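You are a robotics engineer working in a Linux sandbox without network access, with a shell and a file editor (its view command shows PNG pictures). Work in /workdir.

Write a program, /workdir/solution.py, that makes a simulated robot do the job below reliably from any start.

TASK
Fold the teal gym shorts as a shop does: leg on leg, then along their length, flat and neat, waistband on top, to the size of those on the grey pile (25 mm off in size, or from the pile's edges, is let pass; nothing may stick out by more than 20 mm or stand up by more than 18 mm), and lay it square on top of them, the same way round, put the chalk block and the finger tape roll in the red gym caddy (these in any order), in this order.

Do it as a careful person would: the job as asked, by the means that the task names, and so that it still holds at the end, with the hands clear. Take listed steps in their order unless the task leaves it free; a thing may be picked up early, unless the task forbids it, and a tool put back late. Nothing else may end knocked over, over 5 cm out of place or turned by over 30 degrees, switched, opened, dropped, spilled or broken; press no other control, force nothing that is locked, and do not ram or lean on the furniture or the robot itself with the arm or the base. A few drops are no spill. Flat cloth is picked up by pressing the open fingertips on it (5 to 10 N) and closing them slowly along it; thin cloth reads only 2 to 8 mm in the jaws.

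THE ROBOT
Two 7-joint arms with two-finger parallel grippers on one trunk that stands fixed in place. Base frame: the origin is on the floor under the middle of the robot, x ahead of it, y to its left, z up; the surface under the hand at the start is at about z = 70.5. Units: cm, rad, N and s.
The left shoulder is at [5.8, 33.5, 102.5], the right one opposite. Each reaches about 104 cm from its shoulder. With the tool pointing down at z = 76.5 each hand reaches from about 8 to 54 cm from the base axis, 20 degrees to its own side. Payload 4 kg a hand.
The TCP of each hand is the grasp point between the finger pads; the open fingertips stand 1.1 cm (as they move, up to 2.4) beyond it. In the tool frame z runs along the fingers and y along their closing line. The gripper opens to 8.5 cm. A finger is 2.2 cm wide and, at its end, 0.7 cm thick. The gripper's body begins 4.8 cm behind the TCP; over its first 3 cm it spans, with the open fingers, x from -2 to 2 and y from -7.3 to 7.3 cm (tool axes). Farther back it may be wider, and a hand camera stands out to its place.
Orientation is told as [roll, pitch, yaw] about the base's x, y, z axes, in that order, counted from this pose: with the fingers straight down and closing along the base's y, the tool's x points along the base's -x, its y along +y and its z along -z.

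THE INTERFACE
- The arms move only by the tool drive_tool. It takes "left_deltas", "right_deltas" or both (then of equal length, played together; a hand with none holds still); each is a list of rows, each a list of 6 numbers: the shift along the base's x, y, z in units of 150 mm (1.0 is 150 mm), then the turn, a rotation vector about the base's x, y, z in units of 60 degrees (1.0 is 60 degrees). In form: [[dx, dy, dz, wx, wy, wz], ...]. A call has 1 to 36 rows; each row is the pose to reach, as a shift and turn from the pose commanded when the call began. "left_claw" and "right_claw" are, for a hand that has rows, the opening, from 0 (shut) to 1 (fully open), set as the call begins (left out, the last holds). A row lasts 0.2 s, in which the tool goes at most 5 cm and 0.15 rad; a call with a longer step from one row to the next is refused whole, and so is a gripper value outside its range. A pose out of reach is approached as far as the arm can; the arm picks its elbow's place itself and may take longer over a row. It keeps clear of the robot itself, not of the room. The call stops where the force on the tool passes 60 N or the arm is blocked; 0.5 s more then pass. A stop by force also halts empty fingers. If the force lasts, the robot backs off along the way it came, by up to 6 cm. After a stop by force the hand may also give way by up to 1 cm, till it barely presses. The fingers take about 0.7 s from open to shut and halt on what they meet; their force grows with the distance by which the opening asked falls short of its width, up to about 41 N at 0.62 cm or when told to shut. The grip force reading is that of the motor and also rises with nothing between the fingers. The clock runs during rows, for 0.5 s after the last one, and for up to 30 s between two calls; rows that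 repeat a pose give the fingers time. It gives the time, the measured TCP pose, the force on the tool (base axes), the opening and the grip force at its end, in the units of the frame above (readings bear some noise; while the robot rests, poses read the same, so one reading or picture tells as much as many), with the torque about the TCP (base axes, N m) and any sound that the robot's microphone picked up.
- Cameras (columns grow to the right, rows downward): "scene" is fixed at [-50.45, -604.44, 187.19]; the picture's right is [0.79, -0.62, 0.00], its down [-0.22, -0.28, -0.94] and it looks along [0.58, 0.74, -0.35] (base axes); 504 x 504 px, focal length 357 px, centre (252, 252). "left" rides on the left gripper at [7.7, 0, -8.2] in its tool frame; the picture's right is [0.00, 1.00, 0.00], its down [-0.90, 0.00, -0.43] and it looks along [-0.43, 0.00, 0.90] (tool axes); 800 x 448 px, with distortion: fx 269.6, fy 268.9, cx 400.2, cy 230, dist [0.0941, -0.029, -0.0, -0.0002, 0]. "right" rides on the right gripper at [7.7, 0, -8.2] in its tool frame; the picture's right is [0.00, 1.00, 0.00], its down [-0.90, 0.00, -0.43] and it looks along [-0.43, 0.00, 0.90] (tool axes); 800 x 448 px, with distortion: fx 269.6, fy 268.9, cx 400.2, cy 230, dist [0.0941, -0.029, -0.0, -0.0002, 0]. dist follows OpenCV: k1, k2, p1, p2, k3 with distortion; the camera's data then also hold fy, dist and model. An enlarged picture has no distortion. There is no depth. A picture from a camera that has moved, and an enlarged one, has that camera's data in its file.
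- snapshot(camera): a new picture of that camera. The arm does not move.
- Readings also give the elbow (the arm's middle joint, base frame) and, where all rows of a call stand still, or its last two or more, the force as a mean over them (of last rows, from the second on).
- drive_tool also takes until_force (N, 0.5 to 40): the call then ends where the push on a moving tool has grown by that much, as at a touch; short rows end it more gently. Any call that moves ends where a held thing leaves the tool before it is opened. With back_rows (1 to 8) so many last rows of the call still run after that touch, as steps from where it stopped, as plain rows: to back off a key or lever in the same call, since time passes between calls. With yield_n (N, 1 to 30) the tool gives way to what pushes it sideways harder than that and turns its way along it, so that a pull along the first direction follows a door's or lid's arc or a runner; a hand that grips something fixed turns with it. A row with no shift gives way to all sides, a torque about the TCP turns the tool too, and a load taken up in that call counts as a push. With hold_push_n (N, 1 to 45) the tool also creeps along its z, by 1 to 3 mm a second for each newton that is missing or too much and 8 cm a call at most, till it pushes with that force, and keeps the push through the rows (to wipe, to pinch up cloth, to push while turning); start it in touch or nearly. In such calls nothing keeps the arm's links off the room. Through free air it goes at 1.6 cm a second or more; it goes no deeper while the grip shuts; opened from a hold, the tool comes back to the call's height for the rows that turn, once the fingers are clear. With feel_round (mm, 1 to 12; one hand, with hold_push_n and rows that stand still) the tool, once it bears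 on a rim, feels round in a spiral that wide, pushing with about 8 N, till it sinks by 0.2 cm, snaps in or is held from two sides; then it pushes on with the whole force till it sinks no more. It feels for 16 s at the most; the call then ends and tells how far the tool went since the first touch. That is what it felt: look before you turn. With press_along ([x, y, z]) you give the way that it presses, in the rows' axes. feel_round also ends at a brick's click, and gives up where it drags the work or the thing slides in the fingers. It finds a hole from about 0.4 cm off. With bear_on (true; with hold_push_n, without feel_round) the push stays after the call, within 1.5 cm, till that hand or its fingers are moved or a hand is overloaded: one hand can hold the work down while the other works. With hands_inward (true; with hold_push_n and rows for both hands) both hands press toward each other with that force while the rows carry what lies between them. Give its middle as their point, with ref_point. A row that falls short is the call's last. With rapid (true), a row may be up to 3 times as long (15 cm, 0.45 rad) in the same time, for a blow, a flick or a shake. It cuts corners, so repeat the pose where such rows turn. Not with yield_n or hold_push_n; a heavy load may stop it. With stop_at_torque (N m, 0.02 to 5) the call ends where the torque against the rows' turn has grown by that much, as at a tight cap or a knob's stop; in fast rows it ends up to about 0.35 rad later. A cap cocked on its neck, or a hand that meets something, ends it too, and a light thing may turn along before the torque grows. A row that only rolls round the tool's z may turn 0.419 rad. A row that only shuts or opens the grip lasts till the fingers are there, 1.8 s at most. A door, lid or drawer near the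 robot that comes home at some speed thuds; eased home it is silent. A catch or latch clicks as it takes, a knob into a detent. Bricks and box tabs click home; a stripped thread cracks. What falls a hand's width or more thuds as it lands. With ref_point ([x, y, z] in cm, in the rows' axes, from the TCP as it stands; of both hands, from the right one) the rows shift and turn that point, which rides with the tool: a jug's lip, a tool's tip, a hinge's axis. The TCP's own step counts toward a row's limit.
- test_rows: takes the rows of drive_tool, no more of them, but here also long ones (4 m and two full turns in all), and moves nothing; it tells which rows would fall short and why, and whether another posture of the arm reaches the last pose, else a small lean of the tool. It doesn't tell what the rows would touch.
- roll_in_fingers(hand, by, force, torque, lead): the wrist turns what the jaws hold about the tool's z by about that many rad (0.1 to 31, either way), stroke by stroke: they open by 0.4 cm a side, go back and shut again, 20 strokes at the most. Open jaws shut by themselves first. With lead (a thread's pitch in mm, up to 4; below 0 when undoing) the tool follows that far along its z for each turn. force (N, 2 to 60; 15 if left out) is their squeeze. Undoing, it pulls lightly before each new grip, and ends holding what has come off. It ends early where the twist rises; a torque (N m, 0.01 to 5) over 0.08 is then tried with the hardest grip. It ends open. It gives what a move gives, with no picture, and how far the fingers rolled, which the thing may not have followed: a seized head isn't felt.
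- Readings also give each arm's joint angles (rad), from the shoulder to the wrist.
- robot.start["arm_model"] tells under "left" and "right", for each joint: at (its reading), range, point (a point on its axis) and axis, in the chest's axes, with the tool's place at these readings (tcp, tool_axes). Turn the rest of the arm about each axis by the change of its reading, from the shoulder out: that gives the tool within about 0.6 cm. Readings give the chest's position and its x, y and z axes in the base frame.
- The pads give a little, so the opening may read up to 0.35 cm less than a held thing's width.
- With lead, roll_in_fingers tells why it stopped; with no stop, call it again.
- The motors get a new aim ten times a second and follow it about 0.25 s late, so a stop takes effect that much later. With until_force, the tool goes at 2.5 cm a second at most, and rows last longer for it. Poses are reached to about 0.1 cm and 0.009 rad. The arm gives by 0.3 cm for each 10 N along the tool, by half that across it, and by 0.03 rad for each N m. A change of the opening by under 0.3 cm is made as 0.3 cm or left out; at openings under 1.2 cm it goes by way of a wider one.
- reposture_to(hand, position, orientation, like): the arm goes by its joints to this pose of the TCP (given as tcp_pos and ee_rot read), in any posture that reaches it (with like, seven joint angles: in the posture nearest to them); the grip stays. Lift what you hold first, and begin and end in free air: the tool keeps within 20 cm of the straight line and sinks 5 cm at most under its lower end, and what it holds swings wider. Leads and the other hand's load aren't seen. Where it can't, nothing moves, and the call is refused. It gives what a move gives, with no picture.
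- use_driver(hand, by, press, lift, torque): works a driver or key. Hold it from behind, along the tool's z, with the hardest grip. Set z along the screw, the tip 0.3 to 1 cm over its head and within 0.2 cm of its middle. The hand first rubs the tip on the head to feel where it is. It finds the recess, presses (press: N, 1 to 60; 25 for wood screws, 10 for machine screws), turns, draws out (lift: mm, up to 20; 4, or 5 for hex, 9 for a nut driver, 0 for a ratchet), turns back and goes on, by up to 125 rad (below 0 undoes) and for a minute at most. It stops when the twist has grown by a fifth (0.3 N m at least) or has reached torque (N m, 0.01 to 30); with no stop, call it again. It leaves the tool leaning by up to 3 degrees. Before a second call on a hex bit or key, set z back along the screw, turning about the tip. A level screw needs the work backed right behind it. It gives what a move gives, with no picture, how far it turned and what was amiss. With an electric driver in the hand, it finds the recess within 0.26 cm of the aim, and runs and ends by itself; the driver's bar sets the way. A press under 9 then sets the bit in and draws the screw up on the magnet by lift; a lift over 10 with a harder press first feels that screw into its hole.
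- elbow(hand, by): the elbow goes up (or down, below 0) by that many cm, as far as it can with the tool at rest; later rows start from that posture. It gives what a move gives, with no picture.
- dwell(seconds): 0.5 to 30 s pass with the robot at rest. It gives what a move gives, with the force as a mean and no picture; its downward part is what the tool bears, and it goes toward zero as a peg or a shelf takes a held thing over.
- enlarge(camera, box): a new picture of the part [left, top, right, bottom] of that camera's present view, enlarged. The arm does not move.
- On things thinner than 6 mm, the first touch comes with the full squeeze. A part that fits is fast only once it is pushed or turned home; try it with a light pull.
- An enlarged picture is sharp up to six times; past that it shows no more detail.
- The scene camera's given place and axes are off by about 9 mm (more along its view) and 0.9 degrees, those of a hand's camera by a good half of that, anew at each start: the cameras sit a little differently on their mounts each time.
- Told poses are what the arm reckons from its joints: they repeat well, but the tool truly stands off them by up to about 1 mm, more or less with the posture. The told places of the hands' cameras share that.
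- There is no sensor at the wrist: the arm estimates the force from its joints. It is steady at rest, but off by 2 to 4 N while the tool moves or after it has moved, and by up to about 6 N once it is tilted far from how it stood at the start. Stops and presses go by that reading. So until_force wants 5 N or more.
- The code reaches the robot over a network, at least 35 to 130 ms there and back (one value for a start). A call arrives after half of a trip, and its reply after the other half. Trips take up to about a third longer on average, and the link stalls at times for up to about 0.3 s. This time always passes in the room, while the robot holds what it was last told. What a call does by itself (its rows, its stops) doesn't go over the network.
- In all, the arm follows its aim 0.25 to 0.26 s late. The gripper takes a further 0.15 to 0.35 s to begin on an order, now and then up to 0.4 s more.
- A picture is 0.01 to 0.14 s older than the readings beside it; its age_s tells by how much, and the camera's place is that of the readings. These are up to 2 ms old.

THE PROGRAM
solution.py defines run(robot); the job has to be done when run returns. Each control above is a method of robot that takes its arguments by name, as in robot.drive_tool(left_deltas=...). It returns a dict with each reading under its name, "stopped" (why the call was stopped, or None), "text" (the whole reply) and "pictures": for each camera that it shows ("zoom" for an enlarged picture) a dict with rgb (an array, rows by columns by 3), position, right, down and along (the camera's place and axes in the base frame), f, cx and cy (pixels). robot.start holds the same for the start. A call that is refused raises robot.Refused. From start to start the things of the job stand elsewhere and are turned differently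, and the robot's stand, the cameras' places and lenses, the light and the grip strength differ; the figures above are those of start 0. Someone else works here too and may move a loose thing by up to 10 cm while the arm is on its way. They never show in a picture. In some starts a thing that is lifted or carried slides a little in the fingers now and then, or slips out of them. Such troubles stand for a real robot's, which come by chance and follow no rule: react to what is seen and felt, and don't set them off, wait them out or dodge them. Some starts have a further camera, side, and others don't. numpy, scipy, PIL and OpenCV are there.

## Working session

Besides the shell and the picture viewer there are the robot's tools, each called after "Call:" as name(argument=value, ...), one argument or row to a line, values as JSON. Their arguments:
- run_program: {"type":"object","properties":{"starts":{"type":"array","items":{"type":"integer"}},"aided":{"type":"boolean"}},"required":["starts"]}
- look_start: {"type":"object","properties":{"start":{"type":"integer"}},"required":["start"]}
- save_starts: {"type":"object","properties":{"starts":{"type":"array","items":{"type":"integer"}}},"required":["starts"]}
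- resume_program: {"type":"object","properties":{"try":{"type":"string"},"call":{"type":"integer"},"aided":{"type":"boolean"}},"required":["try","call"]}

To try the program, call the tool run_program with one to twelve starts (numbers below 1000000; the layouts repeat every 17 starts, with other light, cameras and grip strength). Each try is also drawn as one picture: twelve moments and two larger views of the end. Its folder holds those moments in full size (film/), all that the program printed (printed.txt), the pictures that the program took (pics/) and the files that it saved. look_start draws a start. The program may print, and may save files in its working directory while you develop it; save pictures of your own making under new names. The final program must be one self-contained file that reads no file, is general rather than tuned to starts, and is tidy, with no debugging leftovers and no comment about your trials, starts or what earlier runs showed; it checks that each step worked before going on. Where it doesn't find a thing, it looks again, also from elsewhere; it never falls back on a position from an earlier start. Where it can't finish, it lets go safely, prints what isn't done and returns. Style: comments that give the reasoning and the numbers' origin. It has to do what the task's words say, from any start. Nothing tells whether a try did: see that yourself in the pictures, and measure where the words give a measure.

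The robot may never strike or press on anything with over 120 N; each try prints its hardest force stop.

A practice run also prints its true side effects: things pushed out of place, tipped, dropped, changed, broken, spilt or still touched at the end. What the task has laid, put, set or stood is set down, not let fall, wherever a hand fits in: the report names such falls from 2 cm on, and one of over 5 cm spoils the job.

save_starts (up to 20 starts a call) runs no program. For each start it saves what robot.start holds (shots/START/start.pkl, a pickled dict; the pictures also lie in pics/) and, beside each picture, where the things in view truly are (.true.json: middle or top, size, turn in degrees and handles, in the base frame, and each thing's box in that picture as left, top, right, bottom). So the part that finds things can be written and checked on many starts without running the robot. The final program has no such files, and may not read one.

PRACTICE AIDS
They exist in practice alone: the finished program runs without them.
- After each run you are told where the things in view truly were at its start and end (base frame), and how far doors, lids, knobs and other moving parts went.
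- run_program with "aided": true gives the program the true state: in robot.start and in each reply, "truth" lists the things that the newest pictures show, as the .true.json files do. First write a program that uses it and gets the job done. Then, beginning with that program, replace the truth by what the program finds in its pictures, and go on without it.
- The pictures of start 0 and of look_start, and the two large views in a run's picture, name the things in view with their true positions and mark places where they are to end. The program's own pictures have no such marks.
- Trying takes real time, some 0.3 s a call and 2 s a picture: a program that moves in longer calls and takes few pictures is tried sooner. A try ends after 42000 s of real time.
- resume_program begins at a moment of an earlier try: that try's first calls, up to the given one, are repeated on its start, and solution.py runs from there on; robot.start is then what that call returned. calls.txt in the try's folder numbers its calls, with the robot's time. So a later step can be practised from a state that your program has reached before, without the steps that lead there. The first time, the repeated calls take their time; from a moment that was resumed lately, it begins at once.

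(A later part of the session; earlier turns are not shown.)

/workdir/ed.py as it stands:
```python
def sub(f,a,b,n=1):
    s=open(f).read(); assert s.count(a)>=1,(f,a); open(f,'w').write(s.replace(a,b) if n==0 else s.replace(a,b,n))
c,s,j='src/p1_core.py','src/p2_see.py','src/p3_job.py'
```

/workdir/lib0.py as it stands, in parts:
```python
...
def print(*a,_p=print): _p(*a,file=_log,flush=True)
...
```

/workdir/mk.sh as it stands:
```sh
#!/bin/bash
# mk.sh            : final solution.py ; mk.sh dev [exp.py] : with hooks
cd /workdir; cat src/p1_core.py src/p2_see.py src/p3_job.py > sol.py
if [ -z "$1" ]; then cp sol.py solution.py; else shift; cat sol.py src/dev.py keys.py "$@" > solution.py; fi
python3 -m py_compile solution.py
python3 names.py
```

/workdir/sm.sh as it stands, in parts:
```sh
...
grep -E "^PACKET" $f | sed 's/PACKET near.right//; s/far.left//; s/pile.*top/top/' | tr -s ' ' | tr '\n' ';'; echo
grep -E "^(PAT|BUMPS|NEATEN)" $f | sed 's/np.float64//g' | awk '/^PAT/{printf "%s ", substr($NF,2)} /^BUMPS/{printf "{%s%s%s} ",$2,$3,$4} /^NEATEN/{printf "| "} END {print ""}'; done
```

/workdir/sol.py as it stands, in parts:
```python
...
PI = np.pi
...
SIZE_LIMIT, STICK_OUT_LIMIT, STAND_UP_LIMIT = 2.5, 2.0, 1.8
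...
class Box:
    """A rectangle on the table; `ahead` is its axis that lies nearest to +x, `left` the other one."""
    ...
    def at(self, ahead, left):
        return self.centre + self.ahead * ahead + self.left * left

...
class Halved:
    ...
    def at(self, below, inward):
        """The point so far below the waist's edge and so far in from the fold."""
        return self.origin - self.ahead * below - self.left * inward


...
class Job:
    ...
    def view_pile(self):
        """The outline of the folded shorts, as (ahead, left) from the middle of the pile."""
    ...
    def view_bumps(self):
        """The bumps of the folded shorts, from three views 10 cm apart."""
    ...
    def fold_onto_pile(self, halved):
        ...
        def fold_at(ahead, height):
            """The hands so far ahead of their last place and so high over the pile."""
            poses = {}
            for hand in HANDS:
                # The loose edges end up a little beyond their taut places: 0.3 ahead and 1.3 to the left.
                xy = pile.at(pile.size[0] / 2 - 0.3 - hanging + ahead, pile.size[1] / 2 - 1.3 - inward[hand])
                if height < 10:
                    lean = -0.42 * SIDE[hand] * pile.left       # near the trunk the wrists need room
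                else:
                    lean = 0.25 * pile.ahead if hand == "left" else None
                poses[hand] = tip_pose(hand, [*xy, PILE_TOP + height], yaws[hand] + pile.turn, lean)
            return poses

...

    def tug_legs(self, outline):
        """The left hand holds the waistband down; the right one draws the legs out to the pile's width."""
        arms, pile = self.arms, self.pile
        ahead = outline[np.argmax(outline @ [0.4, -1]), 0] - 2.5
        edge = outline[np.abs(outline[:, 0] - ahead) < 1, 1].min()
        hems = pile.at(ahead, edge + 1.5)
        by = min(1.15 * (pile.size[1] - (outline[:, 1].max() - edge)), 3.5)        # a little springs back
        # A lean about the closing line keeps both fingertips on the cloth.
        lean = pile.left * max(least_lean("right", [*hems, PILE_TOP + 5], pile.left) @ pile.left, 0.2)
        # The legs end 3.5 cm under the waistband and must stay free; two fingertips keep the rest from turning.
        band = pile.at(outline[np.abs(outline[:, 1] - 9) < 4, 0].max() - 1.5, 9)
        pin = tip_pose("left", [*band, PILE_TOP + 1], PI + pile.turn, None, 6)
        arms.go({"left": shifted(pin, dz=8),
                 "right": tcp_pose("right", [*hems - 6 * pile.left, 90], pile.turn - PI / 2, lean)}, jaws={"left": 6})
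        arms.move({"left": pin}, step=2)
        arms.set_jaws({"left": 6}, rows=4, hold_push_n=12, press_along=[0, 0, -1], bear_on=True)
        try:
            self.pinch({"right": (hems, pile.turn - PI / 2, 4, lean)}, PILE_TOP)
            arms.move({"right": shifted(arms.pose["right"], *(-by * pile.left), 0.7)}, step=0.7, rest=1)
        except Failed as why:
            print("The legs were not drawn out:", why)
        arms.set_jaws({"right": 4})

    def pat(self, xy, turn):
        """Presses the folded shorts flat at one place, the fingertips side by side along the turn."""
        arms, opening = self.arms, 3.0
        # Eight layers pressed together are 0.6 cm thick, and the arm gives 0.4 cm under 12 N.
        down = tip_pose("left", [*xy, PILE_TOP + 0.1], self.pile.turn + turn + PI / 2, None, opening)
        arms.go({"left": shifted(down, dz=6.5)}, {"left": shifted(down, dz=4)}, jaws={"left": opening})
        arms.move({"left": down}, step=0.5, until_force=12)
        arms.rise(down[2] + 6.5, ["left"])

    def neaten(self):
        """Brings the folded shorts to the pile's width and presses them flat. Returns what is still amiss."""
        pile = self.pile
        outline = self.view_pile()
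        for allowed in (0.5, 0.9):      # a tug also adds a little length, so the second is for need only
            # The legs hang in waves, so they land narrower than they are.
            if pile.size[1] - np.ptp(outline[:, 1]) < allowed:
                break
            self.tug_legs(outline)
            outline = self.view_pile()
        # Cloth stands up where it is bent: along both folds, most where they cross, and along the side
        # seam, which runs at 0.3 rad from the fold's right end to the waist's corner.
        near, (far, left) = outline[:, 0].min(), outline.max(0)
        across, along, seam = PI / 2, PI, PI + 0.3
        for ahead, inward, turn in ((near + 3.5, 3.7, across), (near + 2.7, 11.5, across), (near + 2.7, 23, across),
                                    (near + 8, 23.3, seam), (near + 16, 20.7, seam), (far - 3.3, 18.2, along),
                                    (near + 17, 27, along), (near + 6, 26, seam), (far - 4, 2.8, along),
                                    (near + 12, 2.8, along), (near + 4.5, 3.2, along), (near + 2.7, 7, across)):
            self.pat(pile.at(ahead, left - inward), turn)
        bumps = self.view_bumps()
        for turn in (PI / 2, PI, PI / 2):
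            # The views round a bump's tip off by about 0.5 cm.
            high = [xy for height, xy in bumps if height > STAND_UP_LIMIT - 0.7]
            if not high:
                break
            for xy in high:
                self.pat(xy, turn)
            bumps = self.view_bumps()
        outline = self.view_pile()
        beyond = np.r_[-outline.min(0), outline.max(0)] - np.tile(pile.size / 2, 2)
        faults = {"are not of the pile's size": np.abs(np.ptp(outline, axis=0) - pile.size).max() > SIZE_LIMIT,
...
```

Call:
resume_program(
  try="026_start105",
  call=140,
  aided=true,
)

```text
start 105: the program ran to its end; ended at 347 s after 74 calls; force stops 0; side effects: none; picture: runs/027_start105/film.png
truly, at the start (base frame, cm): teal gym shorts middle [45.5, 2.7, 74.0], its own corners (two of the hem, then the upper outer ends) [[50.4, 1.6, 70.6], [49.9, 13.4, 70.6], [38.8, 14.6, 71.0], [36.5, -0.2, 70.7]], the middle of its top edge [43.4, 10.4, 70.6], 18% lying open; chalk block middle [64.7, 52.0, 72.0], turned -122.0 degrees; red gym caddy top [63.2, 36.5, 70.9], turned -90.0 degrees; finger tape roll middle [61.6, 62.8, 71.7], turned -107.0 degrees; gym caddy middle [63.2, 36.5, 72.7], turned -90.0 degrees; folded gym shorts middle [37.8, 47.5, 73.3], turned -90.0 degrees; folded gym shorts middle [37.0, 47.4, 71.7], turned -93.0 degrees; linen tray middle [38.2, 48.0, 71.1], turned -92.0 degrees
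truly, at the end (base frame, cm): teal gym shorts middle [36.9, 48.2, 75.1], its own corners (two of the hem, then the upper outer ends) [[43.7, 34.0, 74.3], [45.6, 35.6, 75.1], [50.8, 43.5, 74.2], [50.3, 44.0, 75.5]], the middle of its top edge [50.9, 61.6, 75.4], 30% lying open; chalk block middle [64.7, 52.0, 72.0], turned -122.0 degrees; red gym caddy top [63.2, 36.5, 70.9], turned -90.0 degrees; finger tape roll middle [61.6, 62.8, 71.7], turned -107.0 degrees; folded gym shorts middle [37.8, 47.5, 73.3], turned -90.0 degrees; folded gym shorts middle [37.0, 47.5, 71.7], turned -93.0 degrees; linen tray middle [38.2, 48.0, 71.1], turned -92.0 degrees
truly, parts that move: coffee mill crank turns from 0 (shut) to 360 (open) degrees: 0 at the start, 0 to 0 on the way, 0 at the end; coffee mill drawer slides from 0 (shut) to 75 (open) mm: 0 at the start, 0 to 0 on the way, 0 at the end
```

Call:
resume_program(
  try="026_start103",
  call=138,
  aided=true,
)

```text
start 103: the program ran to its end; ended at 351 s after 75 calls; force stops 0; side effects: none; picture: runs/028_start103/film.png
truly, at the start (base frame, cm): teal gym shorts middle [45.5, -12.3, 74.0], its own corners (two of the hem, then the upper outer ends) [[50.4, -13.4, 70.6], [49.9, -1.6, 70.6], [38.8, -0.4, 71.0], [36.5, -15.2, 70.7]], the middle of its top edge [43.4, -4.6, 70.6], 18% lying open; chalk block middle [61.1, 36.4, 72.0], turned -104.0 degrees; red gym caddy top [62.3, 21.2, 70.9], turned -92.0 degrees; finger tape roll middle [60.8, 46.0, 71.7], turned -97.0 degrees; gym caddy middle [62.3, 21.2, 72.7], turned -92.0 degrees; folded gym shorts middle [37.2, 34.0, 73.3], turned -89.0 degrees; folded gym shorts middle [36.4, 33.8, 71.7], turned -91.0 degrees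; linen tray middle [37.6, 34.5, 71.1], turned -90.0 degrees; coffee pad middle [65.0, -47.5, 72.3], turned 0.0 degrees; coffee pad middle [65.0, -47.5, 71.1], turned 0.0 degrees; coffee mill crank middle [54.0, -63.7, 90.3], turned to 0.0 degrees (shut 0.0, open 360.0); coffee mill middle [54.0, -57.0, 78.8], turned -90.0 degrees; coffee dripper middle [75.7, -52.8, 86.4], turned 170.0 degrees; coffee mill drawer middle [51.8, -57.0, 73.7], slid to 0.0 (shut 0.0, open 7.5)
truly, at the end (base frame, cm): teal gym shorts middle [36.3, 35.6, 75.0], its own corners (two of the hem, then the upper outer ends) [[42.0, 21.0, 74.2], [45.7, 22.0, 74.2], [51.2, 31.3, 74.3], [49.3, 32.3, 76.1]], the middle of its top edge [50.1, 49.6, 75.2], 31% lying open; chalk block middle [61.1, 36.4, 72.0], turned -104.0 degrees; red gym caddy top [62.3, 21.2, 70.9], turned -92.0 degrees; finger tape roll middle [60.8, 46.0, 71.7], turned -97.0 degrees; folded gym shorts middle [37.2, 34.0, 73.3], turned -89.0 degrees; folded gym shorts middle [36.4, 33.8, 71.7], turned -91.0 degrees; linen tray middle [37.6, 34.6, 71.1], turned -90.0 degrees
truly, parts that move: coffee mill crank turns from 0 (shut) to 360 (open) degrees: 0 at the start, 0 to 0 on the way, 0 at the end; coffee mill drawer slides from 0 (shut) to 75 (open) mm: 0 at the start, 0 to 0 on the way, 0 at the end
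```

```bash
cd /workdir; grep -hE "^(VAR|PAT|BUMPS|PACKET|real|Trace)" runs/027_start105/log.txt runs/028_start103/log.txt | sed 's/np.float64//g' | cut -c1-200
```

```text
VAR 105
PACKET near/right [-13.95 -15.98] far/left [13.96 14.07] size [27.9  30.06] pile [27.4 30.4] top 77.6
PAT [-11.7  10.4] 2.36 1.3 12 z 75.1 77.6
PAT [-11.6   7.4] 1.57 1.3 12 z 75.3 77.1
PAT [-8.7 10.6] 3.14 1.3 12 z 75.1 77.3
PAT [ -5.2 -10.1] 3.44 1.3 12 z 75.1 77.3
PAT [-1.3 -8.6] 3.44 1.3 12 z 75.0 77.3
PAT [-10.1 -13. ] 1.57 1.3 12 z 75.3 77.2
BUMPS [((0.8), [-11.0, 7.0]), ((0.6), [-1.0, -7.0]), ((0.6), [-4.0, -9.0]), ((0.4), [-7.0, 10.0])]
PAT [-11.7  10.4] 2.36 1.3 22 z 74.9 77.3
PAT [-11.6   7.4] 1.57 1.3 22 z 75.2 77.1
PAT [-8.7 10.6] 3.14 1.3 22 z 74.8 77.2
PAT [ -5.2 -10.1] 3.44 1.3 22 z 74.9 77.2
PAT [-1.3 -8.6] 3.44 1.3 22 z 75.0 77.2
PAT [-10.1 -13. ] 1.57 1.3 22 z 75.2 77.2
BUMPS [((1.0), [-1.0, -6.0]), ((0.8), [-11.0, 6.0]), ((0.6), [4.0, -6.0]), ((0.6), [-4.0, -9.0])]
PACKET near/right [-13.94 -15.92] far/left [13.95 14.2 ] size [27.89 30.12] pile [27.4 30.4] top 77.2
real 1164
VAR 103
PACKET near/right [-14.   -15.38] far/left [13.5  14.88] size [27.5  30.25] pile [27.4 30.4] top 77.5
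PAT [-11.7  12. ] 2.36 1.3 12 z 75.1 77.5
PAT [-11.6   9. ] 1.57 1.3 12 z 75.5 77.5
PAT [-8.7 12.1] 3.14 1.3 12 z 74.9 77.5
PAT [-5.7 -8.7] 3.44 1.3 12 z 75.1 77.5
PAT [-1.7 -7.3] 3.44 1.3 12 z 75.1 77.5
PAT [-10.6 -11.5] 1.57 1.3 12 z 75.1 77.1
BUMPS [((1.2), [-2.0, -9.0]), ((1.0), [2.0, -6.0]), ((0.8), [-6.0, -10.0]), ((0.6), [-8.0, 11.0])]
PAT [-11.7  12. ] 2.36 1.3 22 z 75.1 77.2
PAT [-11.6   9. ] 1.57 1.3 22 z 75.3 77.2
PAT [-8.7 12.1] 3.14 1.3 22 z 74.7 77.1
PAT [-5.7 -8.7] 3.44 1.3 22 z 75.0 77.1
PAT [-1.7 -7.3] 3.44 1.3 22 z 75.0 77.1
PAT [-10.6 -11.5] 1.57 1.3 22 z 75.1 77.1
BUMPS [((1.0), [2.0, -7.0]), ((1.0), [6.0, 12.0]), ((1.0), [-2.0, -9.0]), ((0.8), [-5.0, -10.0])]
PACKET near/right [-14.12 -15.38] far/left [13.5  14.88] size [27.62 30.25] pile [27.4 30.4] top 77.1
real 955
```

```bash
cd /workdir && rm -rf src_v6 && cp -r src src_v6 && python3 - <<'E'
from ed import *
sub(j,'''                # The loose edges end up a little beyond their taut places: 0.3 ahead and 1.3 to the left.
                xy = pile.at(pile.size[0] / 2 - 0.3 - hanging + ahead, pile.size[1] / 2 - 1.3 - inward[hand])''',
'''                # The loose edges end up a little beyond their taut places: 0.3 ahead and 0.9 to the left.
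                xy = pile.at(pile.size[0] / 2 - 0.3 - hanging + ahead, pile.size[1] / 2 - 0.9 - inward[hand])''')
sub(j,'''    def tug_legs(self, outline):
''','''    def lacking_width(self, outline, edge):
        """How much narrower than the pile the shorts are, from the waistband's left end to that right edge."""
        # An outline is 0.5 cm wider than the cloth's own middle plane, which has to match the pile.
        return self.pile.size[1] + 0.5 - (outline[outline[:, 0] > 7, 1].max() - edge)

    def tug_legs(self, outline):
''')
sub(j,'''        by = min(1.15 * (pile.size[1] - (outline[:, 1].max() - edge)), 3.5)        # a little springs back
''','''        by = min(1.15 * self.lacking_width(outline, edge), 4)       # a little springs back
''')
sub(j,'''        arms, opening = self.arms, 3.0
''','''        arms, opening = self.arms, 2.2
''')
a=open(j).read()
i=a.index('        for allowed in (0.5, 0.9):'); k=a.index('        bumps = self.view_bumps()\n        for turn')
a=a[:i]+'''        for allowed in (0.7, 1.1):      # a tug also turns the shorts a little, so the second is for need only
            # The legs hang in waves, so they land narrower than they are.
            if self.lacking_width(outline, outline[:, 1].min()) < allowed:
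                break
            self.tug_legs(outline)
            outline = self.view_pile()
        # Cloth stands up where it is bent: along the cross fold, most where the jaws held it; along the side
        # seam, which runs at 0.3 rad from that fold's right end to the waist's corner; and along the first fold.
        packet = Box(outline)
        across, along, seam = PI / 2, PI, PI + 0.3
        for ahead, inward, turn in ((3.3, 3.2, across), (2.7, 11, across), (2.7, 22.5, across), (3, 26, across),
                                    (8, 23.3, seam), (12, 22, seam), (16, 20.7, seam), (24, 18.2, along),
                                    (17, 27, along), (6.5, 26, seam), (23.5, 2.8, along), (12, 2.8, along),
                                    (5, 2.8, along), (2.6, 6, across)):
            self.pat(pile.at(*packet.at(ahead - packet.size[0] / 2, packet.size[1] / 2 - inward)), turn)
'''+a[k:]
open(j,'w').write(a)
sub(j,'''            # The views round a bump's tip off by about 0.5 cm.
            high = [xy for height, xy in bumps if height > STAND_UP_LIMIT - 0.7]''','''            # The views round a bump's tip off by up to 0.7 cm.
            high = [xy for height, xy in bumps if height > STAND_UP_LIMIT - 0.9]''')
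E
./mk.sh dev x8.py; awk 'length>120' sol.py; sed -n '/def lacking_width/,/-- the chalk and the tape/p' sol.py
```

```text
    def lacking_width(self, outline, edge):
        """How much narrower than the pile the shorts are, from the waistband's left end to that right edge."""
        # An outline is 0.5 cm wider than the cloth's own middle plane, which has to match the pile.
        return self.pile.size[1] + 0.5 - (outline[outline[:, 0] > 7, 1].max() - edge)

    def tug_legs(self, outline):
        """The left hand holds the waistband down; the right one draws the legs out to the pile's width."""
        arms, pile = self.arms, self.pile
        ahead = outline[np.argmax(outline @ [0.4, -1]), 0] - 2.5
        edge = outline[np.abs(outline[:, 0] - ahead) < 1, 1].min()
        hems = pile.at(ahead, edge + 1.5)
        by = min(1.15 * self.lacking_width(outline, edge), 4)       # a little springs back
        # A lean about the closing line keeps both fingertips on the cloth.
        lean = pile.left * max(least_lean("right", [*hems, PILE_TOP + 5], pile.left) @ pile.left, 0.2)
        # The legs end 3.5 cm under the waistband and must stay free; two fingertips keep the rest from turning.
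        band = pile.at(outline[np.abs(outline[:, 1] - 9) < 4, 0].max() - 1.5, 9)
        pin = tip_pose("left", [*band, PILE_TOP + 1], PI + pile.turn, None, 6)
        arms.go({"left": shifted(pin, dz=8),
                 "right": tcp_pose("right", [*hems - 6 * pile.left, 90], pile.turn - PI / 2, lean)}, jaws={"left": 6})
        arms.move({"left": pin}, step=2)
        arms.set_jaws({"left": 6}, rows=4, hold_push_n=12, press_along=[0, 0, -1], bear_on=True)
        try:
            self.pinch({"right": (hems, pile.turn - PI / 2, 4, lean)}, PILE_TOP)
            arms.move({"right": shifted(arms.pose["right"], *(-by * pile.left), 0.7)}, step=0.7, rest=1)
        except Failed as why:
            print("The legs were not drawn out:", why)
        arms.set_jaws({"right": 4})

    def pat(self, xy, turn):
        """Presses the folded shorts flat at one place, the fingertips side by side along the turn."""
        arms, opening = self.arms, 2.2
        # Eight layers pressed together are 0.6 cm thick, and the arm gives 0.4 cm under 12 N.
        down = tip_pose("left", [*xy, PILE_TOP + 0.1], self.pile.turn + turn + PI / 2, None, opening)
        arms.go({"left": shifted(down, dz=6.5)}, {"left": shifted(down, dz=4)}, jaws={"left": opening})
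        arms.move({"left": down}, step=0.5, until_force=12)
        arms.rise(down[2] + 6.5, ["left"])

    def neaten(self):
        """Brings the folded shorts to the pile's width and presses them flat. Returns what is still amiss."""
        pile = self.pile
        outline = self.view_pile()
        for allowed in (0.7, 1.1):      # a tug also turns the shorts a little, so the second is for need only
            # The legs hang in waves, so they land narrower than they are.
            if self.lacking_width(outline, outline[:, 1].min()) < allowed:
                break
            self.tug_legs(outline)
            outline = self.view_pile()
        # Cloth stands up where it is bent: along the cross fold, most where the jaws held it; along the side
        # seam, which runs at 0.3 rad from that fold's right end to the waist's corner; and along the first fold.
        packet = Box(outline)
        across, along, seam = PI / 2, PI, PI + 0.3
        for ahead, inward, turn in ((3.3, 3.2, across), (2.7, 11, across), (2.7, 22.5, across), (3, 26, across),
                                    (8, 23.3, seam), (12, 22, seam), (16, 20.7, seam), (24, 18.2, along),
                                    (17, 27, along), (6.5, 26, seam), (23.5, 2.8, along), (12, 2.8, along),
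                                    (5, 2.8, along), (2.6, 6, across)):
            self.pat(pile.at(*packet.at(ahead - packet.size[0] / 2, packet.size[1] / 2 - inward)), turn)
        bumps = self.view_bumps()
        for turn in (PI / 2, PI, PI / 2):
            # The views round a bump's tip off by up to 0.7 cm.
            high = [xy for height, xy in bumps if height > STAND_UP_LIMIT - 0.9]
            if not high:
                break
            for xy in high:
                self.pat(xy, turn)
            bumps = self.view_bumps()
        outline = self.view_pile()
        beyond = np.r_[-outline.min(0), outline.max(0)] - np.tile(pile.size / 2, 2)
        faults = {"are not of the pile's size": np.abs(np.ptp(outline, axis=0) - pile.size).max() > SIZE_LIMIT,
                  "do not lie square on the pile": beyond.min() < -SIZE_LIMIT or beyond.max() > STICK_OUT_LIMIT,
                  "do not lie flat": bumps[0][0] > STAND_UP_LIMIT}
        return ["the folded shorts " + fault for fault, found in faults.items() if found]

    # -- the chalk and the tape
```

```bash
cd /workdir && python3 - <<'E'
from ed import *
sub(j,'''        # An outline is 0.5 cm wider than the cloth's own middle plane, which has to match the pile.
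        return self.pile.size[1] + 0.5 - (outline[outline[:, 0] > 7, 1].max() - edge)
''','''        waistband = outline[outline[:, 0] > outline[:, 0].max() - 6]
        return self.pile.size[1] + 0.5 - (waistband[:, 1].max() - edge)     # blur adds 0.5 cm to an outline
''')
sub(j,'''        band = pile.at(outline[np.abs(outline[:, 1] - 9) < 4, 0].max() - 1.5, 9)
''','''        left = outline[:, 1].max() - 6
        band = pile.at(outline[np.abs(outline[:, 1] - left) < 4, 0].max() - 1.5, left)
''')
E
./mk.sh dev x8.py; awk 'length>120' sol.py; python3 -c "
for n in (104,107,110,112,114,115,117,118,119,123,126,130): print(n,n%17,end='; ')"
```

```text
104 2; 107 5; 110 8; 112 10; 114 12; 115 13; 117 15; 118 16; 119 0; 123 4; 126 7; 130 11; 
```

Call:
run_program(
  starts=[104,107,110,112,114,115,117,118,119,123,126,130],
  aided=true,
)

```text
start 104: the program ran to its end; ended at 321 s after 189 calls; force stops 0; side effects: none; picture: runs/029_start104/film.png
truly, at the start (base frame, cm): teal gym shorts middle [50.5, -12.3, 74.0], its own corners (two of the hem, then the upper outer ends) [[55.4, -13.4, 70.6], [54.9, -1.6, 70.6], [43.8, -0.4, 71.0], [41.5, -15.2, 70.7]], the middle of its top edge [48.4, -4.6, 70.6], 18% lying open; chalk block middle [68.6, 36.6, 72.0], turned -72.0 degrees; red gym caddy top [66.7, 22.4, 70.9], turned -89.0 degrees; finger tape roll middle [67.3, 45.8, 71.7], turned -69.0 degrees; folded gym shorts middle [41.0, 36.4, 73.3], turned -90.0 degrees; gym caddy middle [66.7, 22.4, 72.7], turned -89.0 degrees; folded gym shorts middle [40.2, 36.3, 71.7], turned -92.0 degrees; linen tray middle [41.4, 37.0, 71.1], turned -91.0 degrees; coffee mill crank middle [59.0, -63.7, 90.3], turned to 0.0 degrees (shut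 0.0, open 360.0)
truly, at the end (base frame, cm): teal gym shorts middle [40.5, 37.6, 75.1], its own corners (two of the hem, then the upper outer ends) [[46.6, 23.6, 74.3], [50.5, 25.0, 73.8], [54.9, 32.9, 74.5], [53.4, 35.1, 76.2]], the middle of its top edge [53.9, 51.9, 74.4], 30% lying open; chalk block middle [66.6, 18.5, 72.4], turned -88.0 degrees; red gym caddy top [66.7, 22.4, 70.9], turned -89.0 degrees; finger tape roll middle [66.6, 26.0, 72.1], turned -69.0 degrees; gym caddy middle [66.7, 22.4, 72.7], turned -89.0 degrees; folded gym shorts middle [41.1, 36.5, 73.3], turned -90.0 degrees; folded gym shorts middle [40.3, 36.3, 71.7], turned -92.0 degrees; linen tray middle [41.4, 37.0, 71.1], turned -91.0 degrees
truly, parts that move: coffee mill crank turns from 0 (shut) to 360 (open) degrees: 0 at the start, 0 to 0 on the way, 0 at the end; coffee mill drawer slides from 0 (shut) to 75 (open) mm: 0 at the start, 0 to 0 on the way, 0 at the end
The job is done.

start 107: the program ran to its end; ended at 394 s after 253 calls; force stops 0; side effects: none; picture: runs/029_start107/film.png
truly, at the start (base frame, cm): teal gym shorts middle [50.5, -2.3, 74.0], its own corners (two of the hem, then the upper outer ends) [[55.4, -3.4, 70.6], [54.9, 8.4, 70.6], [43.8, 9.6, 71.0], [41.5, -5.2, 70.7]], the middle of its top edge [48.4, 5.4, 70.6], 18% lying open; chalk block middle [69.8, 45.3, 72.0], turned -108.0 degrees; red gym caddy top [67.9, 31.3, 70.9], turned -92.0 degrees; finger tape roll middle [68.5, 53.5, 71.7], turned -92.0 degrees; folded gym shorts middle [42.7, 41.4, 73.3], turned -93.0 degrees; gym caddy middle [67.9, 31.3, 72.7], turned -92.0 degrees; folded gym shorts middle [41.8, 41.8, 71.7], turned -96.0 degrees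; linen tray middle [43.1, 41.9, 71.1], turned -95.0 degrees
truly, at the end (base frame, cm): teal gym shorts middle [41.6, 42.9, 75.0], its own corners (two of the hem, then the upper outer ends) [[46.1, 28.3, 74.3], [49.2, 29.4, 74.9], [57.0, 38.3, 74.0], [55.1, 38.6, 75.4]], the middle of its top edge [56.3, 55.9, 75.7], 31% lying open; chalk block middle [67.3, 27.4, 72.4], turned -90.0 degrees; red gym caddy top [67.9, 31.3, 70.9], turned -92.0 degrees; finger tape roll middle [67.7, 34.8, 72.1], turned -167.0 degrees; gym caddy middle [67.9, 31.3, 72.7], turned -92.0 degrees; folded gym shorts middle [42.8, 41.4, 73.3], turned -93.0 degrees; folded gym shorts middle [41.9, 41.8, 71.7], turned -96.0 degrees; linen tray middle [43.2, 41.9, 71.1], turned -95.0 degrees
truly, parts that move: coffee mill crank turns from 0 (shut) to 360 (open) degrees: 0 at the start, 0 to 0 on the way, 0 at the end; coffee mill drawer slides from 0 (shut) to 75 (open) mm: 0 at the start, 0 to 0 on the way, 0 at the end
Trying again: the fingers have missed the tape roll
The job is done.

start 110: the program ran to its end; ended at 355 s after 242 calls; force stops 0; side effects: none; picture: runs/029_start110/film.png
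truly, at the start (base frame, cm): teal gym shorts middle [45.5, -7.3, 74.0], its own corners (two of the hem, then the upper outer ends) [[50.4, -8.4, 70.6], [49.9, 3.4, 70.6], [38.8, 4.6, 71.0], [36.5, -10.2, 70.7]], the middle of its top edge [43.4, 0.4, 70.6], 18% lying open; chalk block middle [64.3, 42.4, 72.0], turned -98.0 degrees; red gym caddy top [60.3, 27.0, 70.9], turned -89.0 degrees; finger tape roll middle [61.5, 53.6, 71.7], turned -105.0 degrees; gym caddy middle [60.3, 27.0, 72.7], turned -89.0 degrees; folded gym shorts middle [36.2, 38.8, 73.3], turned -91.0 degrees; linen tray middle [36.6, 39.3, 71.1], turned -92.0 degrees; folded gym shorts middle [35.4, 38.7, 71.7], turned -93.0 degrees
truly, at the end (base frame, cm): teal gym shorts middle [35.3, 40.2, 75.0], its own corners (two of the hem, then the upper outer ends) [[41.9, 25.5, 74.2], [44.9, 27.5, 74.4], [49.3, 35.4, 74.6], [48.5, 37.1, 75.5]], the middle of its top edge [48.7, 54.5, 75.1], 30% lying open; chalk block middle [60.4, 23.0, 72.4], turned -89.0 degrees; red gym caddy top [60.3, 27.0, 70.9], turned -89.0 degrees; finger tape roll middle [60.3, 30.4, 72.1], turned -105.0 degrees; gym caddy middle [60.3, 27.0, 72.7], turned -89.0 degrees; folded gym shorts middle [36.3, 38.8, 73.3], turned -91.0 degrees; folded gym shorts middle [35.4, 38.7, 71.7], turned -93.0 degrees; linen tray middle [36.6, 39.3, 71.1], turned -92.0 degrees
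truly, parts that move: coffee mill crank turns from 0 (shut) to 360 (open) degrees: 0 at the start, 0 to 0 on the way, 0 at the end; coffee mill drawer slides from 0 (shut) to 75 (open) mm: 0 at the start, 0 to 0 on the way, 0 at the end
The job is done.

start 112: the program ran to its end; ended at 288 s after 191 calls; force stops 0; side effects: none; picture: runs/029_start112/film.png
truly, at the start (base frame, cm): teal gym shorts middle [50.5, -12.3, 74.0], its own corners (two of the hem, then the upper outer ends) [[55.4, -13.4, 70.6], [54.9, -1.6, 70.6], [43.8, -0.4, 71.0], [41.5, -15.2, 70.7]], the middle of its top edge [48.4, -4.6, 70.6], 18% lying open; chalk block middle [68.9, 34.5, 72.0], turned -77.0 degrees; red gym caddy top [67.3, 19.7, 70.9], turned -84.0 degrees; finger tape roll middle [63.6, 46.2, 71.7], turned -99.0 degrees; folded gym shorts middle [41.7, 34.9, 73.3], turned -88.0 degrees; folded gym shorts middle [40.9, 34.7, 71.7], turned -91.0 degrees; linen tray middle [42.0, 35.5, 71.1], turned -90.0 degrees; coffee pad middle [70.0, -47.5, 72.3], turned 0.0 degrees; coffee pad middle [70.0, -47.5, 71.1], turned 0.0 degrees; coffee mill middle [59.0, -57.0, 78.8], turned -90.0 degrees; coffee mill drawer middle [56.8, -57.0, 73.7], slid to 0.0 (shut 0.0, open 7.5); coffee mill crank middle [59.0, -63.7, 90.3], turned to 0.0 degrees (shut 0.0, open 360.0)
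truly, at the end (base frame, cm): teal gym shorts middle [39.7, 37.4, 75.0], its own corners (two of the hem, then the upper outer ends) [[46.7, 23.5, 74.3], [49.8, 23.7, 75.3], [55.1, 33.6, 74.8], [52.9, 34.7, 75.4]], the middle of its top edge [52.6, 52.3, 75.3], 31% lying open; chalk block middle [67.7, 15.5, 72.4], turned -84.0 degrees; red gym caddy top [67.3, 19.6, 70.9], turned -84.0 degrees; finger tape roll middle [66.7, 23.1, 72.1], turned -100.0 degrees; gym caddy middle [67.3, 19.6, 72.7], turned -84.0 degrees; folded gym shorts middle [41.7, 34.9, 73.3], turned -88.0 degrees; folded gym shorts middle [40.9, 34.7, 71.7], turned -91.0 degrees; linen tray middle [42.0, 35.5, 71.1], turned -90.0 degrees
truly, parts that move: coffee mill drawer slides from 0 (shut) to 75 (open) mm: 0 at the start, 0 to 0 on the way, 0 at the end; coffee mill crank turns from 0 (shut) to 360 (open) degrees: 0 at the start, 0 to 0 on the way, 0 at the end
The job is done.

start 114: the program ran to its end; ended at 359 s after 247 calls; force stops 0; side effects: none; picture: runs/029_start114/film.png
truly, at the start (base frame, cm): teal gym shorts middle [45.5, -2.3, 74.0], its own corners (two of the hem, then the upper outer ends) [[50.4, -3.4, 70.6], [49.9, 8.4, 70.6], [38.8, 9.6, 71.0], [36.5, -5.2, 70.7]], the middle of its top edge [43.4, 5.4, 70.6], 18% lying open; chalk block middle [62.7, 45.6, 72.0], turned -86.0 degrees; red gym caddy top [61.8, 29.2, 70.9], turned -99.0 degrees; finger tape roll middle [62.4, 55.2, 71.7], turned -89.0 degrees; folded gym shorts middle [36.7, 45.6, 73.3], turned -89.0 degrees; gym caddy middle [61.8, 29.2, 72.7], turned -99.0 degrees; folded gym shorts middle [35.9, 45.4, 71.7], turned -91.0 degrees; linen tray middle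 [37.1, 46.2, 71.1], turned -90.0 degrees
truly, at the end (base frame, cm): teal gym shorts middle [35.4, 47.3, 75.0], its own corners (two of the hem, then the upper outer ends) [[42.7, 32.5, 74.3], [45.0, 33.3, 75.2], [50.4, 43.3, 74.3], [48.5, 43.9, 75.5]], the middle of its top edge [49.1, 61.6, 75.7], 31% lying open; chalk block middle [61.0, 25.4, 72.4], turned -99.0 degrees; red gym caddy top [61.8, 29.2, 70.9], turned -99.0 degrees; finger tape roll middle [62.2, 32.7, 72.1], turned -89.0 degrees; gym caddy middle [61.8, 29.2, 72.7], turned -99.0 degrees; folded gym shorts middle [36.7, 45.6, 73.3], turned -89.0 degrees; folded gym shorts middle [35.9, 45.4, 71.7], turned -91.0 degrees; linen tray middle [37.1, 46.2, 71.1], turned -90.0 degrees
truly, parts that move: coffee mill crank turns from 0 (shut) to 360 (open) degrees: 0 at the start, 0 to 0 on the way, 0 at the end; coffee mill drawer slides from 0 (shut) to 75 (open) mm: 0 at the start, 0 to 0 on the way, 0 at the end
The job is done.

start 115: the program ran to its end; ended at 323 s after 215 calls; force stops 0; side effects: none; picture: runs/029_start115/film.png
truly, at the start (base frame, cm): teal gym shorts middle [48.2, -12.4, 74.0], its own corners (two of the hem, then the upper outer ends) [[53.1, -13.4, 70.6], [52.5, -1.7, 70.6], [41.4, -0.5, 71.0], [39.3, -15.4, 70.7]], the middle of its top edge [46.1, -4.8, 70.6], 18% lying open; chalk block middle [69.7, 37.2, 72.0], turned -101.0 degrees; red gym caddy top [68.2, 21.5, 70.9], turned -90.0 degrees; finger tape roll middle [66.5, 45.4, 71.7], turned -77.0 degrees; folded gym shorts middle [42.4, 32.3, 73.3], turned -84.0 degrees; gym caddy middle [68.2, 21.5, 72.7], turned -90.0 degrees; folded gym shorts middle [41.8, 32.4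, 71.7], turned -87.0 degrees; linen tray middle [42.8, 32.9, 71.1], turned -85.0 degrees; coffee mill crank middle [59.0, -63.7, 90.3], turned to 0.0 degrees (shut 0.0, open 360.0); coffee pad middle [70.0, -47.5, 72.3], turned 0.0 degrees
truly, at the end (base frame, cm): teal gym shorts middle [41.2, 34.2, 75.0], its own corners (two of the hem, then the upper outer ends) [[48.7, 19.3, 74.3], [52.3, 22.1, 75.4], [55.5, 31.3, 74.7], [54.8, 32.4, 75.8]], the middle of its top edge [53.6, 49.7, 74.8], 31% lying open; chalk block middle [68.0, 17.6, 72.4], turned -90.0 degrees; red gym caddy top [68.2, 21.5, 70.9], turned -90.0 degrees; finger tape roll middle [68.0, 24.9, 72.1], turned -77.0 degrees; gym caddy middle [68.2, 21.5, 72.7], turned -90.0 degrees; folded gym shorts middle [42.5, 32.3, 73.3], turned -84.0 degrees; folded gym shorts middle [41.8, 32.4, 71.7], turned -87.0 degrees; linen tray middle [42.8, 32.9, 71.1], turned -85.0 degrees
truly, parts that move: coffee mill crank turns from 0 (shut) to 360 (open) degrees: 0 at the start, 0 to 0 on the way, 0 at the end; coffee mill drawer slides from 0 (shut) to 75 (open) mm: 0 at the start, 0 to 0 on the way, 0 at the end
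The job is done.

start 117: the program ran to its end; ended at 308 s after 199 calls; force stops 0; side effects: none; picture: runs/029_start117/film.png
truly, at the start (base frame, cm): teal gym shorts middle [45.5, -12.3, 74.0], its own corners (two of the hem, then the upper outer ends) [[50.4, -13.4, 70.6], [49.9, -1.6, 70.6], [38.8, -0.4, 71.0], [36.5, -15.2, 70.7]], the middle of its top edge [43.4, -4.6, 70.6], 18% lying open; chalk block middle [63.6, 34.4, 72.0], turned -88.0 degrees; red gym caddy top [62.0, 21.1, 70.9], turned -87.0 degrees; finger tape roll middle [64.5, 46.3, 71.7], turned -81.0 degrees; gym caddy middle [62.0, 21.1, 72.7], turned -87.0 degrees; folded gym shorts middle [36.2, 38.2, 73.3], turned -91.0 degrees; folded gym shorts middle [35.4, 38.2, 71.7], turned -94.0 degrees; linen tray middle [36.6, 38.7, 71.1], turned -93.0 degrees
truly, at the end (base frame, cm): teal gym shorts middle [35.2, 39.4, 75.1], its own corners (two of the hem, then the upper outer ends) [[40.9, 23.6, 74.3], [42.6, 23.9, 75.2], [50.1, 34.3, 74.3], [48.3, 36.1, 75.9]], the middle of its top edge [50.1, 53.0, 74.6], 31% lying open; chalk block middle [61.7, 16.7, 72.4], turned -87.0 degrees; red gym caddy top [62.0, 21.1, 70.9], turned -87.0 degrees; finger tape roll middle [61.4, 24.4, 72.1], turned -80.0 degrees; gym caddy middle [62.0, 21.1, 72.7], turned -87.0 degrees; folded gym shorts middle [36.3, 38.2, 73.3], turned -91.0 degrees; folded gym shorts middle [35.4, 38.3, 71.7], turned -94.0 degrees; linen tray middle [36.7, 38.7, 71.1], turned -93.0 degrees
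truly, parts that move: coffee mill drawer slides from 0 (shut) to 75 (open) mm: 0 at the start, 0 to 0 on the way, 0 at the end
Trying again: an arm was stopped on its way (stopped in row 3 (left hand): the held thing left the tool; the commanded pose is now the measured one)
The job is done.

start 118: the program ran to its end; ended at 363 s after 224 calls; force stops 0; side effects: none; picture: runs/029_start118/film.png
truly, at the start (base frame, cm): teal gym shorts middle [50.5, -7.3, 74.0], its own corners (two of the hem, then the upper outer ends) [[55.4, -8.4, 70.6], [54.9, 3.4, 70.6], [43.8, 4.6, 71.0], [41.5, -10.2, 70.7]], the middle of its top edge [48.4, 0.4, 70.6], 18% lying open; chalk block middle [67.6, 41.3, 72.0], turned -112.0 degrees; red gym caddy top [67.0, 20.7, 70.9], turned -85.0 degrees; finger tape roll middle [63.2, 52.5, 71.7], turned -94.0 degrees; gym caddy middle [67.0, 20.7, 72.7], turned -85.0 degrees; folded gym shorts middle [42.5, 40.3, 73.3], turned -88.0 degrees; linen tray middle [42.9, 40.9, 71.1], turned -90.0 degrees; folded gym shorts middle [41.7, 40.1, 71.7], turned -91.0 degrees; coffee mill crank middle [59.0, -58.7, 90.3], turned to 0.0 degrees (shut 0.0, open 360.0); coffee mill middle [59.0, -52.0, 78.8], turned -90.0 degrees; coffee pad middle [70.0, -42.5, 72.3], turned 0.0 degrees; coffee mill drawer middle [56.8, -52.0, 73.7], slid to 0.0 (shut 0.0, open 7.5); coffee pad middle [70.0, -42.5, 71.1], turned 0.0 degrees; coffee dripper middle [80.7, -47.8, 86.4], turned 170.0 degrees
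truly, at the end (base frame, cm): teal gym shorts middle [41.1, 41.9, 75.0], its own corners (two of the hem, then the upper outer ends) [[48.5, 27.1, 74.3], [51.2, 28.6, 74.3], [55.6, 37.8, 74.6], [53.9, 39.2, 76.2]], the middle of its top edge [54.2, 56.6, 75.2], 31% lying open; chalk block middle [67.5, 17.0, 72.4], turned -85.0 degrees; red gym caddy top [67.0, 20.7, 70.9], turned -85.0 degrees; finger tape roll middle [66.8, 24.6, 72.1], turned -139.0 degrees; gym caddy middle [67.0, 20.7, 72.7], turned -85.0 degrees; folded gym shorts middle [42.6, 40.3, 73.3], turned -89.0 degrees; folded gym shorts middle [41.8, 40.1, 71.7], turned -91.0 degrees; linen tray middle [42.9, 40.9, 71.1], turned -90.0 degrees
truly, parts that move: coffee mill crank turns from 0 (shut) to 360 (open) degrees: 0 at the start, 0 to 0 on the way, 0 at the end; coffee mill drawer slides from 0 (shut) to 75 (open) mm: 0 at the start, 0 to 0 on the way, 0 at the end
The job is done.

start 119: the program ran to its end; ended at 330 s after 217 calls; force stops 0; side effects: none; picture: runs/029_start119/film.png
truly, at the start (base frame, cm): teal gym shorts middle [55.5, -17.3, 74.0], its own corners (two of the hem, then the upper outer ends) [[60.4, -18.4, 70.6], [59.9, -6.6, 70.6], [48.8, -5.4, 71.0], [46.5, -20.2, 70.7]], the middle of its top edge [53.4, -9.6, 70.6], 18% lying open; chalk block middle [73.6, 32.1, 72.0], turned -81.0 degrees; red gym caddy top [73.2, 16.5, 70.9], turned -90.0 degrees; finger tape roll middle [73.0, 43.3, 71.7], turned -83.0 degrees; folded gym shorts middle [49.6, 31.5, 73.3], turned -88.0 degrees; coffee mill crank middle [64.0, -68.7, 90.3], turned to 0.0 degrees (shut 0.0, open 360.0); folded gym shorts middle [48.8, 31.3, 71.7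], turned -91.0 degrees; coffee mill middle [64.0, -62.0, 78.8], turned -90.0 degrees; linen tray middle [49.9, 32.1, 71.1], turned -90.0 degrees; coffee mill drawer middle [61.8, -62.0, 73.7], slid to 0.0 (shut 0.0, open 7.5); gym caddy middle [73.2, 16.5, 72.7], turned -90.0 degrees; coffee pad middle [75.0, -52.5, 72.3], turned 0.0 degrees; coffee pad middle [75.0, -52.5, 71.1], turned 0.0 degrees; coffee dripper middle [85.7, -57.8, 86.4], turned 170.0 degrees
truly, at the end (base frame, cm): teal gym shorts middle [48.9, 32.2, 75.1], its own corners (two of the hem, then the upper outer ends) [[55.9, 18.1, 74.3], [59.0, 19.7, 73.7], [62.7, 27.1, 74.6], [61.7, 29.2, 76.3]], the middle of its top edge [62.3, 45.7, 74.4], 30% lying open; chalk block middle [72.8, 12.2, 72.4], turned -90.0 degrees; red gym caddy top [73.2, 16.5, 70.9], turned -90.0 degrees; finger tape roll middle [73.0, 19.8, 72.1], turned -83.0 degrees; gym caddy middle [73.2, 16.5, 72.7], turned -90.0 degrees; folded gym shorts middle [49.6, 31.6, 73.3], turned -89.0 degrees; folded gym shorts middle [48.8, 31.4, 71.7], turned -91.0 degrees; linen tray middle [50.0, 32.1, 71.1], turned -90.0 degrees
truly, parts that move: coffee mill crank turns from 0 (shut) to 360 (open) degrees: 0 at the start, 0 to 0 on the way, 0 at the end; coffee mill drawer slides from 0 (shut) to 75 (open) mm: 0 at the start, 0 to 0 on the way, 0 at the end
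The job is done.

start 123: the program ran to its end; ended at 340 s after 207 calls; force stops 0; side effects: none; picture: runs/029_start123/film.png
truly, at the start (base frame, cm): teal gym shorts middle [55.5, -2.3, 74.0], its own corners (two of the hem, then the upper outer ends) [[60.4, -3.4, 70.6], [59.9, 8.4, 70.6], [48.8, 9.6, 71.0], [46.5, -5.2, 70.7]], the middle of its top edge [53.4, 5.4, 70.6], 18% lying open; chalk block middle [70.7, 43.8, 72.0], turned -81.0 degrees; red gym caddy top [72.3, 28.6, 70.9], turned -93.0 degrees; finger tape roll middle [72.4, 53.3, 71.7], turned -79.0 degrees; folded gym shorts middle [47.8, 43.5, 73.3], turned -89.0 degrees; folded gym shorts middle [47.0, 43.2, 71.7], turned -91.0 degrees; linen tray middle [48.2, 44.0, 71.1], turned -90.0 degrees
truly, at the end (base frame, cm): teal gym shorts middle [46.6, 45.1, 75.1], its own corners (two of the hem, then the upper outer ends) [[52.1, 32.2, 74.2], [56.1, 32.1, 75.2], [60.8, 39.7, 74.8], [60.0, 41.6, 75.9]], the middle of its top edge [60.6, 58.2, 74.8], 31% lying open; chalk block middle [71.7, 24.5, 72.4], turned -90.0 degrees; red gym caddy top [72.3, 28.6, 70.9], turned -93.0 degrees; finger tape roll middle [72.3, 32.0, 72.1], turned -79.0 degrees; gym caddy middle [72.3, 28.6, 72.7], turned -93.0 degrees; folded gym shorts middle [47.9, 43.5, 73.3], turned -89.0 degrees; folded gym shorts middle [47.1, 43.2, 71.7], turned -91.0 degrees; linen tray middle [48.2, 44.0, 71.1], turned -90.0 degrees
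truly, parts that move: coffee mill crank turns from 0 (shut) to 360 (open) degrees: 0 at the start, 0 to 0 on the way, 0 at the end; coffee mill drawer slides from 0 (shut) to 75 (open) mm: 0 at the start, 0 to 0 on the way, 0 at the end
The job is done.

start 126: the program ran to its end; ended at 313 s after 188 calls; force stops 0; side effects: none; picture: runs/029_start126/film.png
truly, at the start (base frame, cm): teal gym shorts middle [55.2, 4.5, 74.0], its own corners (two of the hem, then the upper outer ends) [[60.0, 3.5, 70.6], [59.3, 15.2, 70.6], [48.2, 16.2, 71.0], [46.2, 1.4, 70.7]], the middle of its top edge [52.9, 12.1, 70.6], 18% lying open; chalk block middle [71.1, 45.6, 72.0], turned -78.0 degrees; red gym caddy top [72.8, 31.7, 70.9], turned -92.0 degrees; finger tape roll middle [72.6, 53.3, 71.7], turned -94.0 degrees; folded gym shorts middle [48.9, 46.7, 73.3], turned -88.0 degrees; gym caddy middle [72.8, 31.7, 72.7], turned -92.0 degrees; linen tray middle [49.2, 47.2, 71.1], turned -89.0 degrees; folded gym shorts middle [48.1, 46.5, 71.7], turned -91.0 degrees
truly, at the end (base frame, cm): teal gym shorts middle [48.1, 48.3, 75.0], its own corners (two of the hem, then the upper outer ends) [[55.3, 32.2, 74.3], [59.4, 37.9, 75.2], [62.5, 43.9, 74.3], [61.5, 44.6, 75.6]], the middle of its top edge [61.7, 62.4, 75.1], 31% lying open; chalk block middle [72.5, 27.5, 72.4], turned -92.0 degrees; red gym caddy top [72.8, 31.7, 70.9], turned -92.0 degrees; finger tape roll middle [72.9, 35.2, 72.1], turned -94.0 degrees; gym caddy middle [72.8, 31.7, 72.7], turned -92.0 degrees; folded gym shorts middle [48.9, 46.7, 73.3], turned -88.0 degrees; folded gym shorts middle [48.1, 46.5, 71.7], turned -91.0 degrees; linen tray middle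 [49.3, 47.2, 71.1], turned -89.0 degrees
truly, parts that move: coffee mill crank turns from 0 (shut) to 360 (open) degrees: 0 at the start, 0 to 0 on the way, 0 at the end; coffee mill drawer slides from 0 (shut) to 75 (open) mm: 0 at the start, 0 to 0 on the way, 0 at the end
The job is done.

start 130: the program ran to its end; ended at 308 s after 189 calls; force stops 0; side effects: none; picture: runs/029_start130/film.png
truly, at the start (base frame, cm): teal gym shorts middle [55.5, -12.3, 74.0], its own corners (two of the hem, then the upper outer ends) [[60.4, -13.4, 70.6], [59.9, -1.6, 70.6], [48.8, -0.4, 71.0], [46.5, -15.2, 70.7]], the middle of its top edge [53.4, -4.6, 70.6], 18% lying open; chalk block middle [71.3, 37.5, 72.0], turned -87.0 degrees; red gym caddy top [72.7, 23.0, 70.9], turned -87.0 degrees; finger tape roll middle [71.8, 45.0, 71.7], turned -99.0 degrees; folded gym shorts middle [47.8, 30.1, 73.3], turned -85.0 degrees
truly, at the end (base frame, cm): teal gym shorts middle [46.9, 31.1, 75.0], its own corners (two of the hem, then the upper outer ends) [[54.3, 16.6, 74.3], [57.1, 17.9, 74.4], [61.8, 28.3, 74.3], [60.6, 29.0, 75.5]], the middle of its top edge [59.4, 46.6, 75.1], 31% lying open; chalk block middle [72.6, 18.8, 72.4], turned -87.0 degrees; red gym caddy top [72.7, 23.0, 70.9], turned -87.0 degrees; finger tape roll middle [72.4, 26.6, 72.1], turned -99.0 degrees; gym caddy middle [72.7, 23.0, 72.7], turned -87.0 degrees; folded gym shorts middle [47.8, 30.1, 73.3], turned -85.0 degrees; folded gym shorts middle [47.1, 30.2, 71.7], turned -88.0 degrees; linen tray middle [48.1, 30.7, 71.1], turned -87.0 degrees
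truly, parts that move: coffee mill drawer slides from 0 (shut) to 75 (open) mm: 0 at the start, 0 to 0 on the way, 0 at the end; coffee mill crank turns from 0 (shut) to 360 (open) degrees: 0 at the start, 0 to 0 on the way, 0 at the end
The job is done.
```

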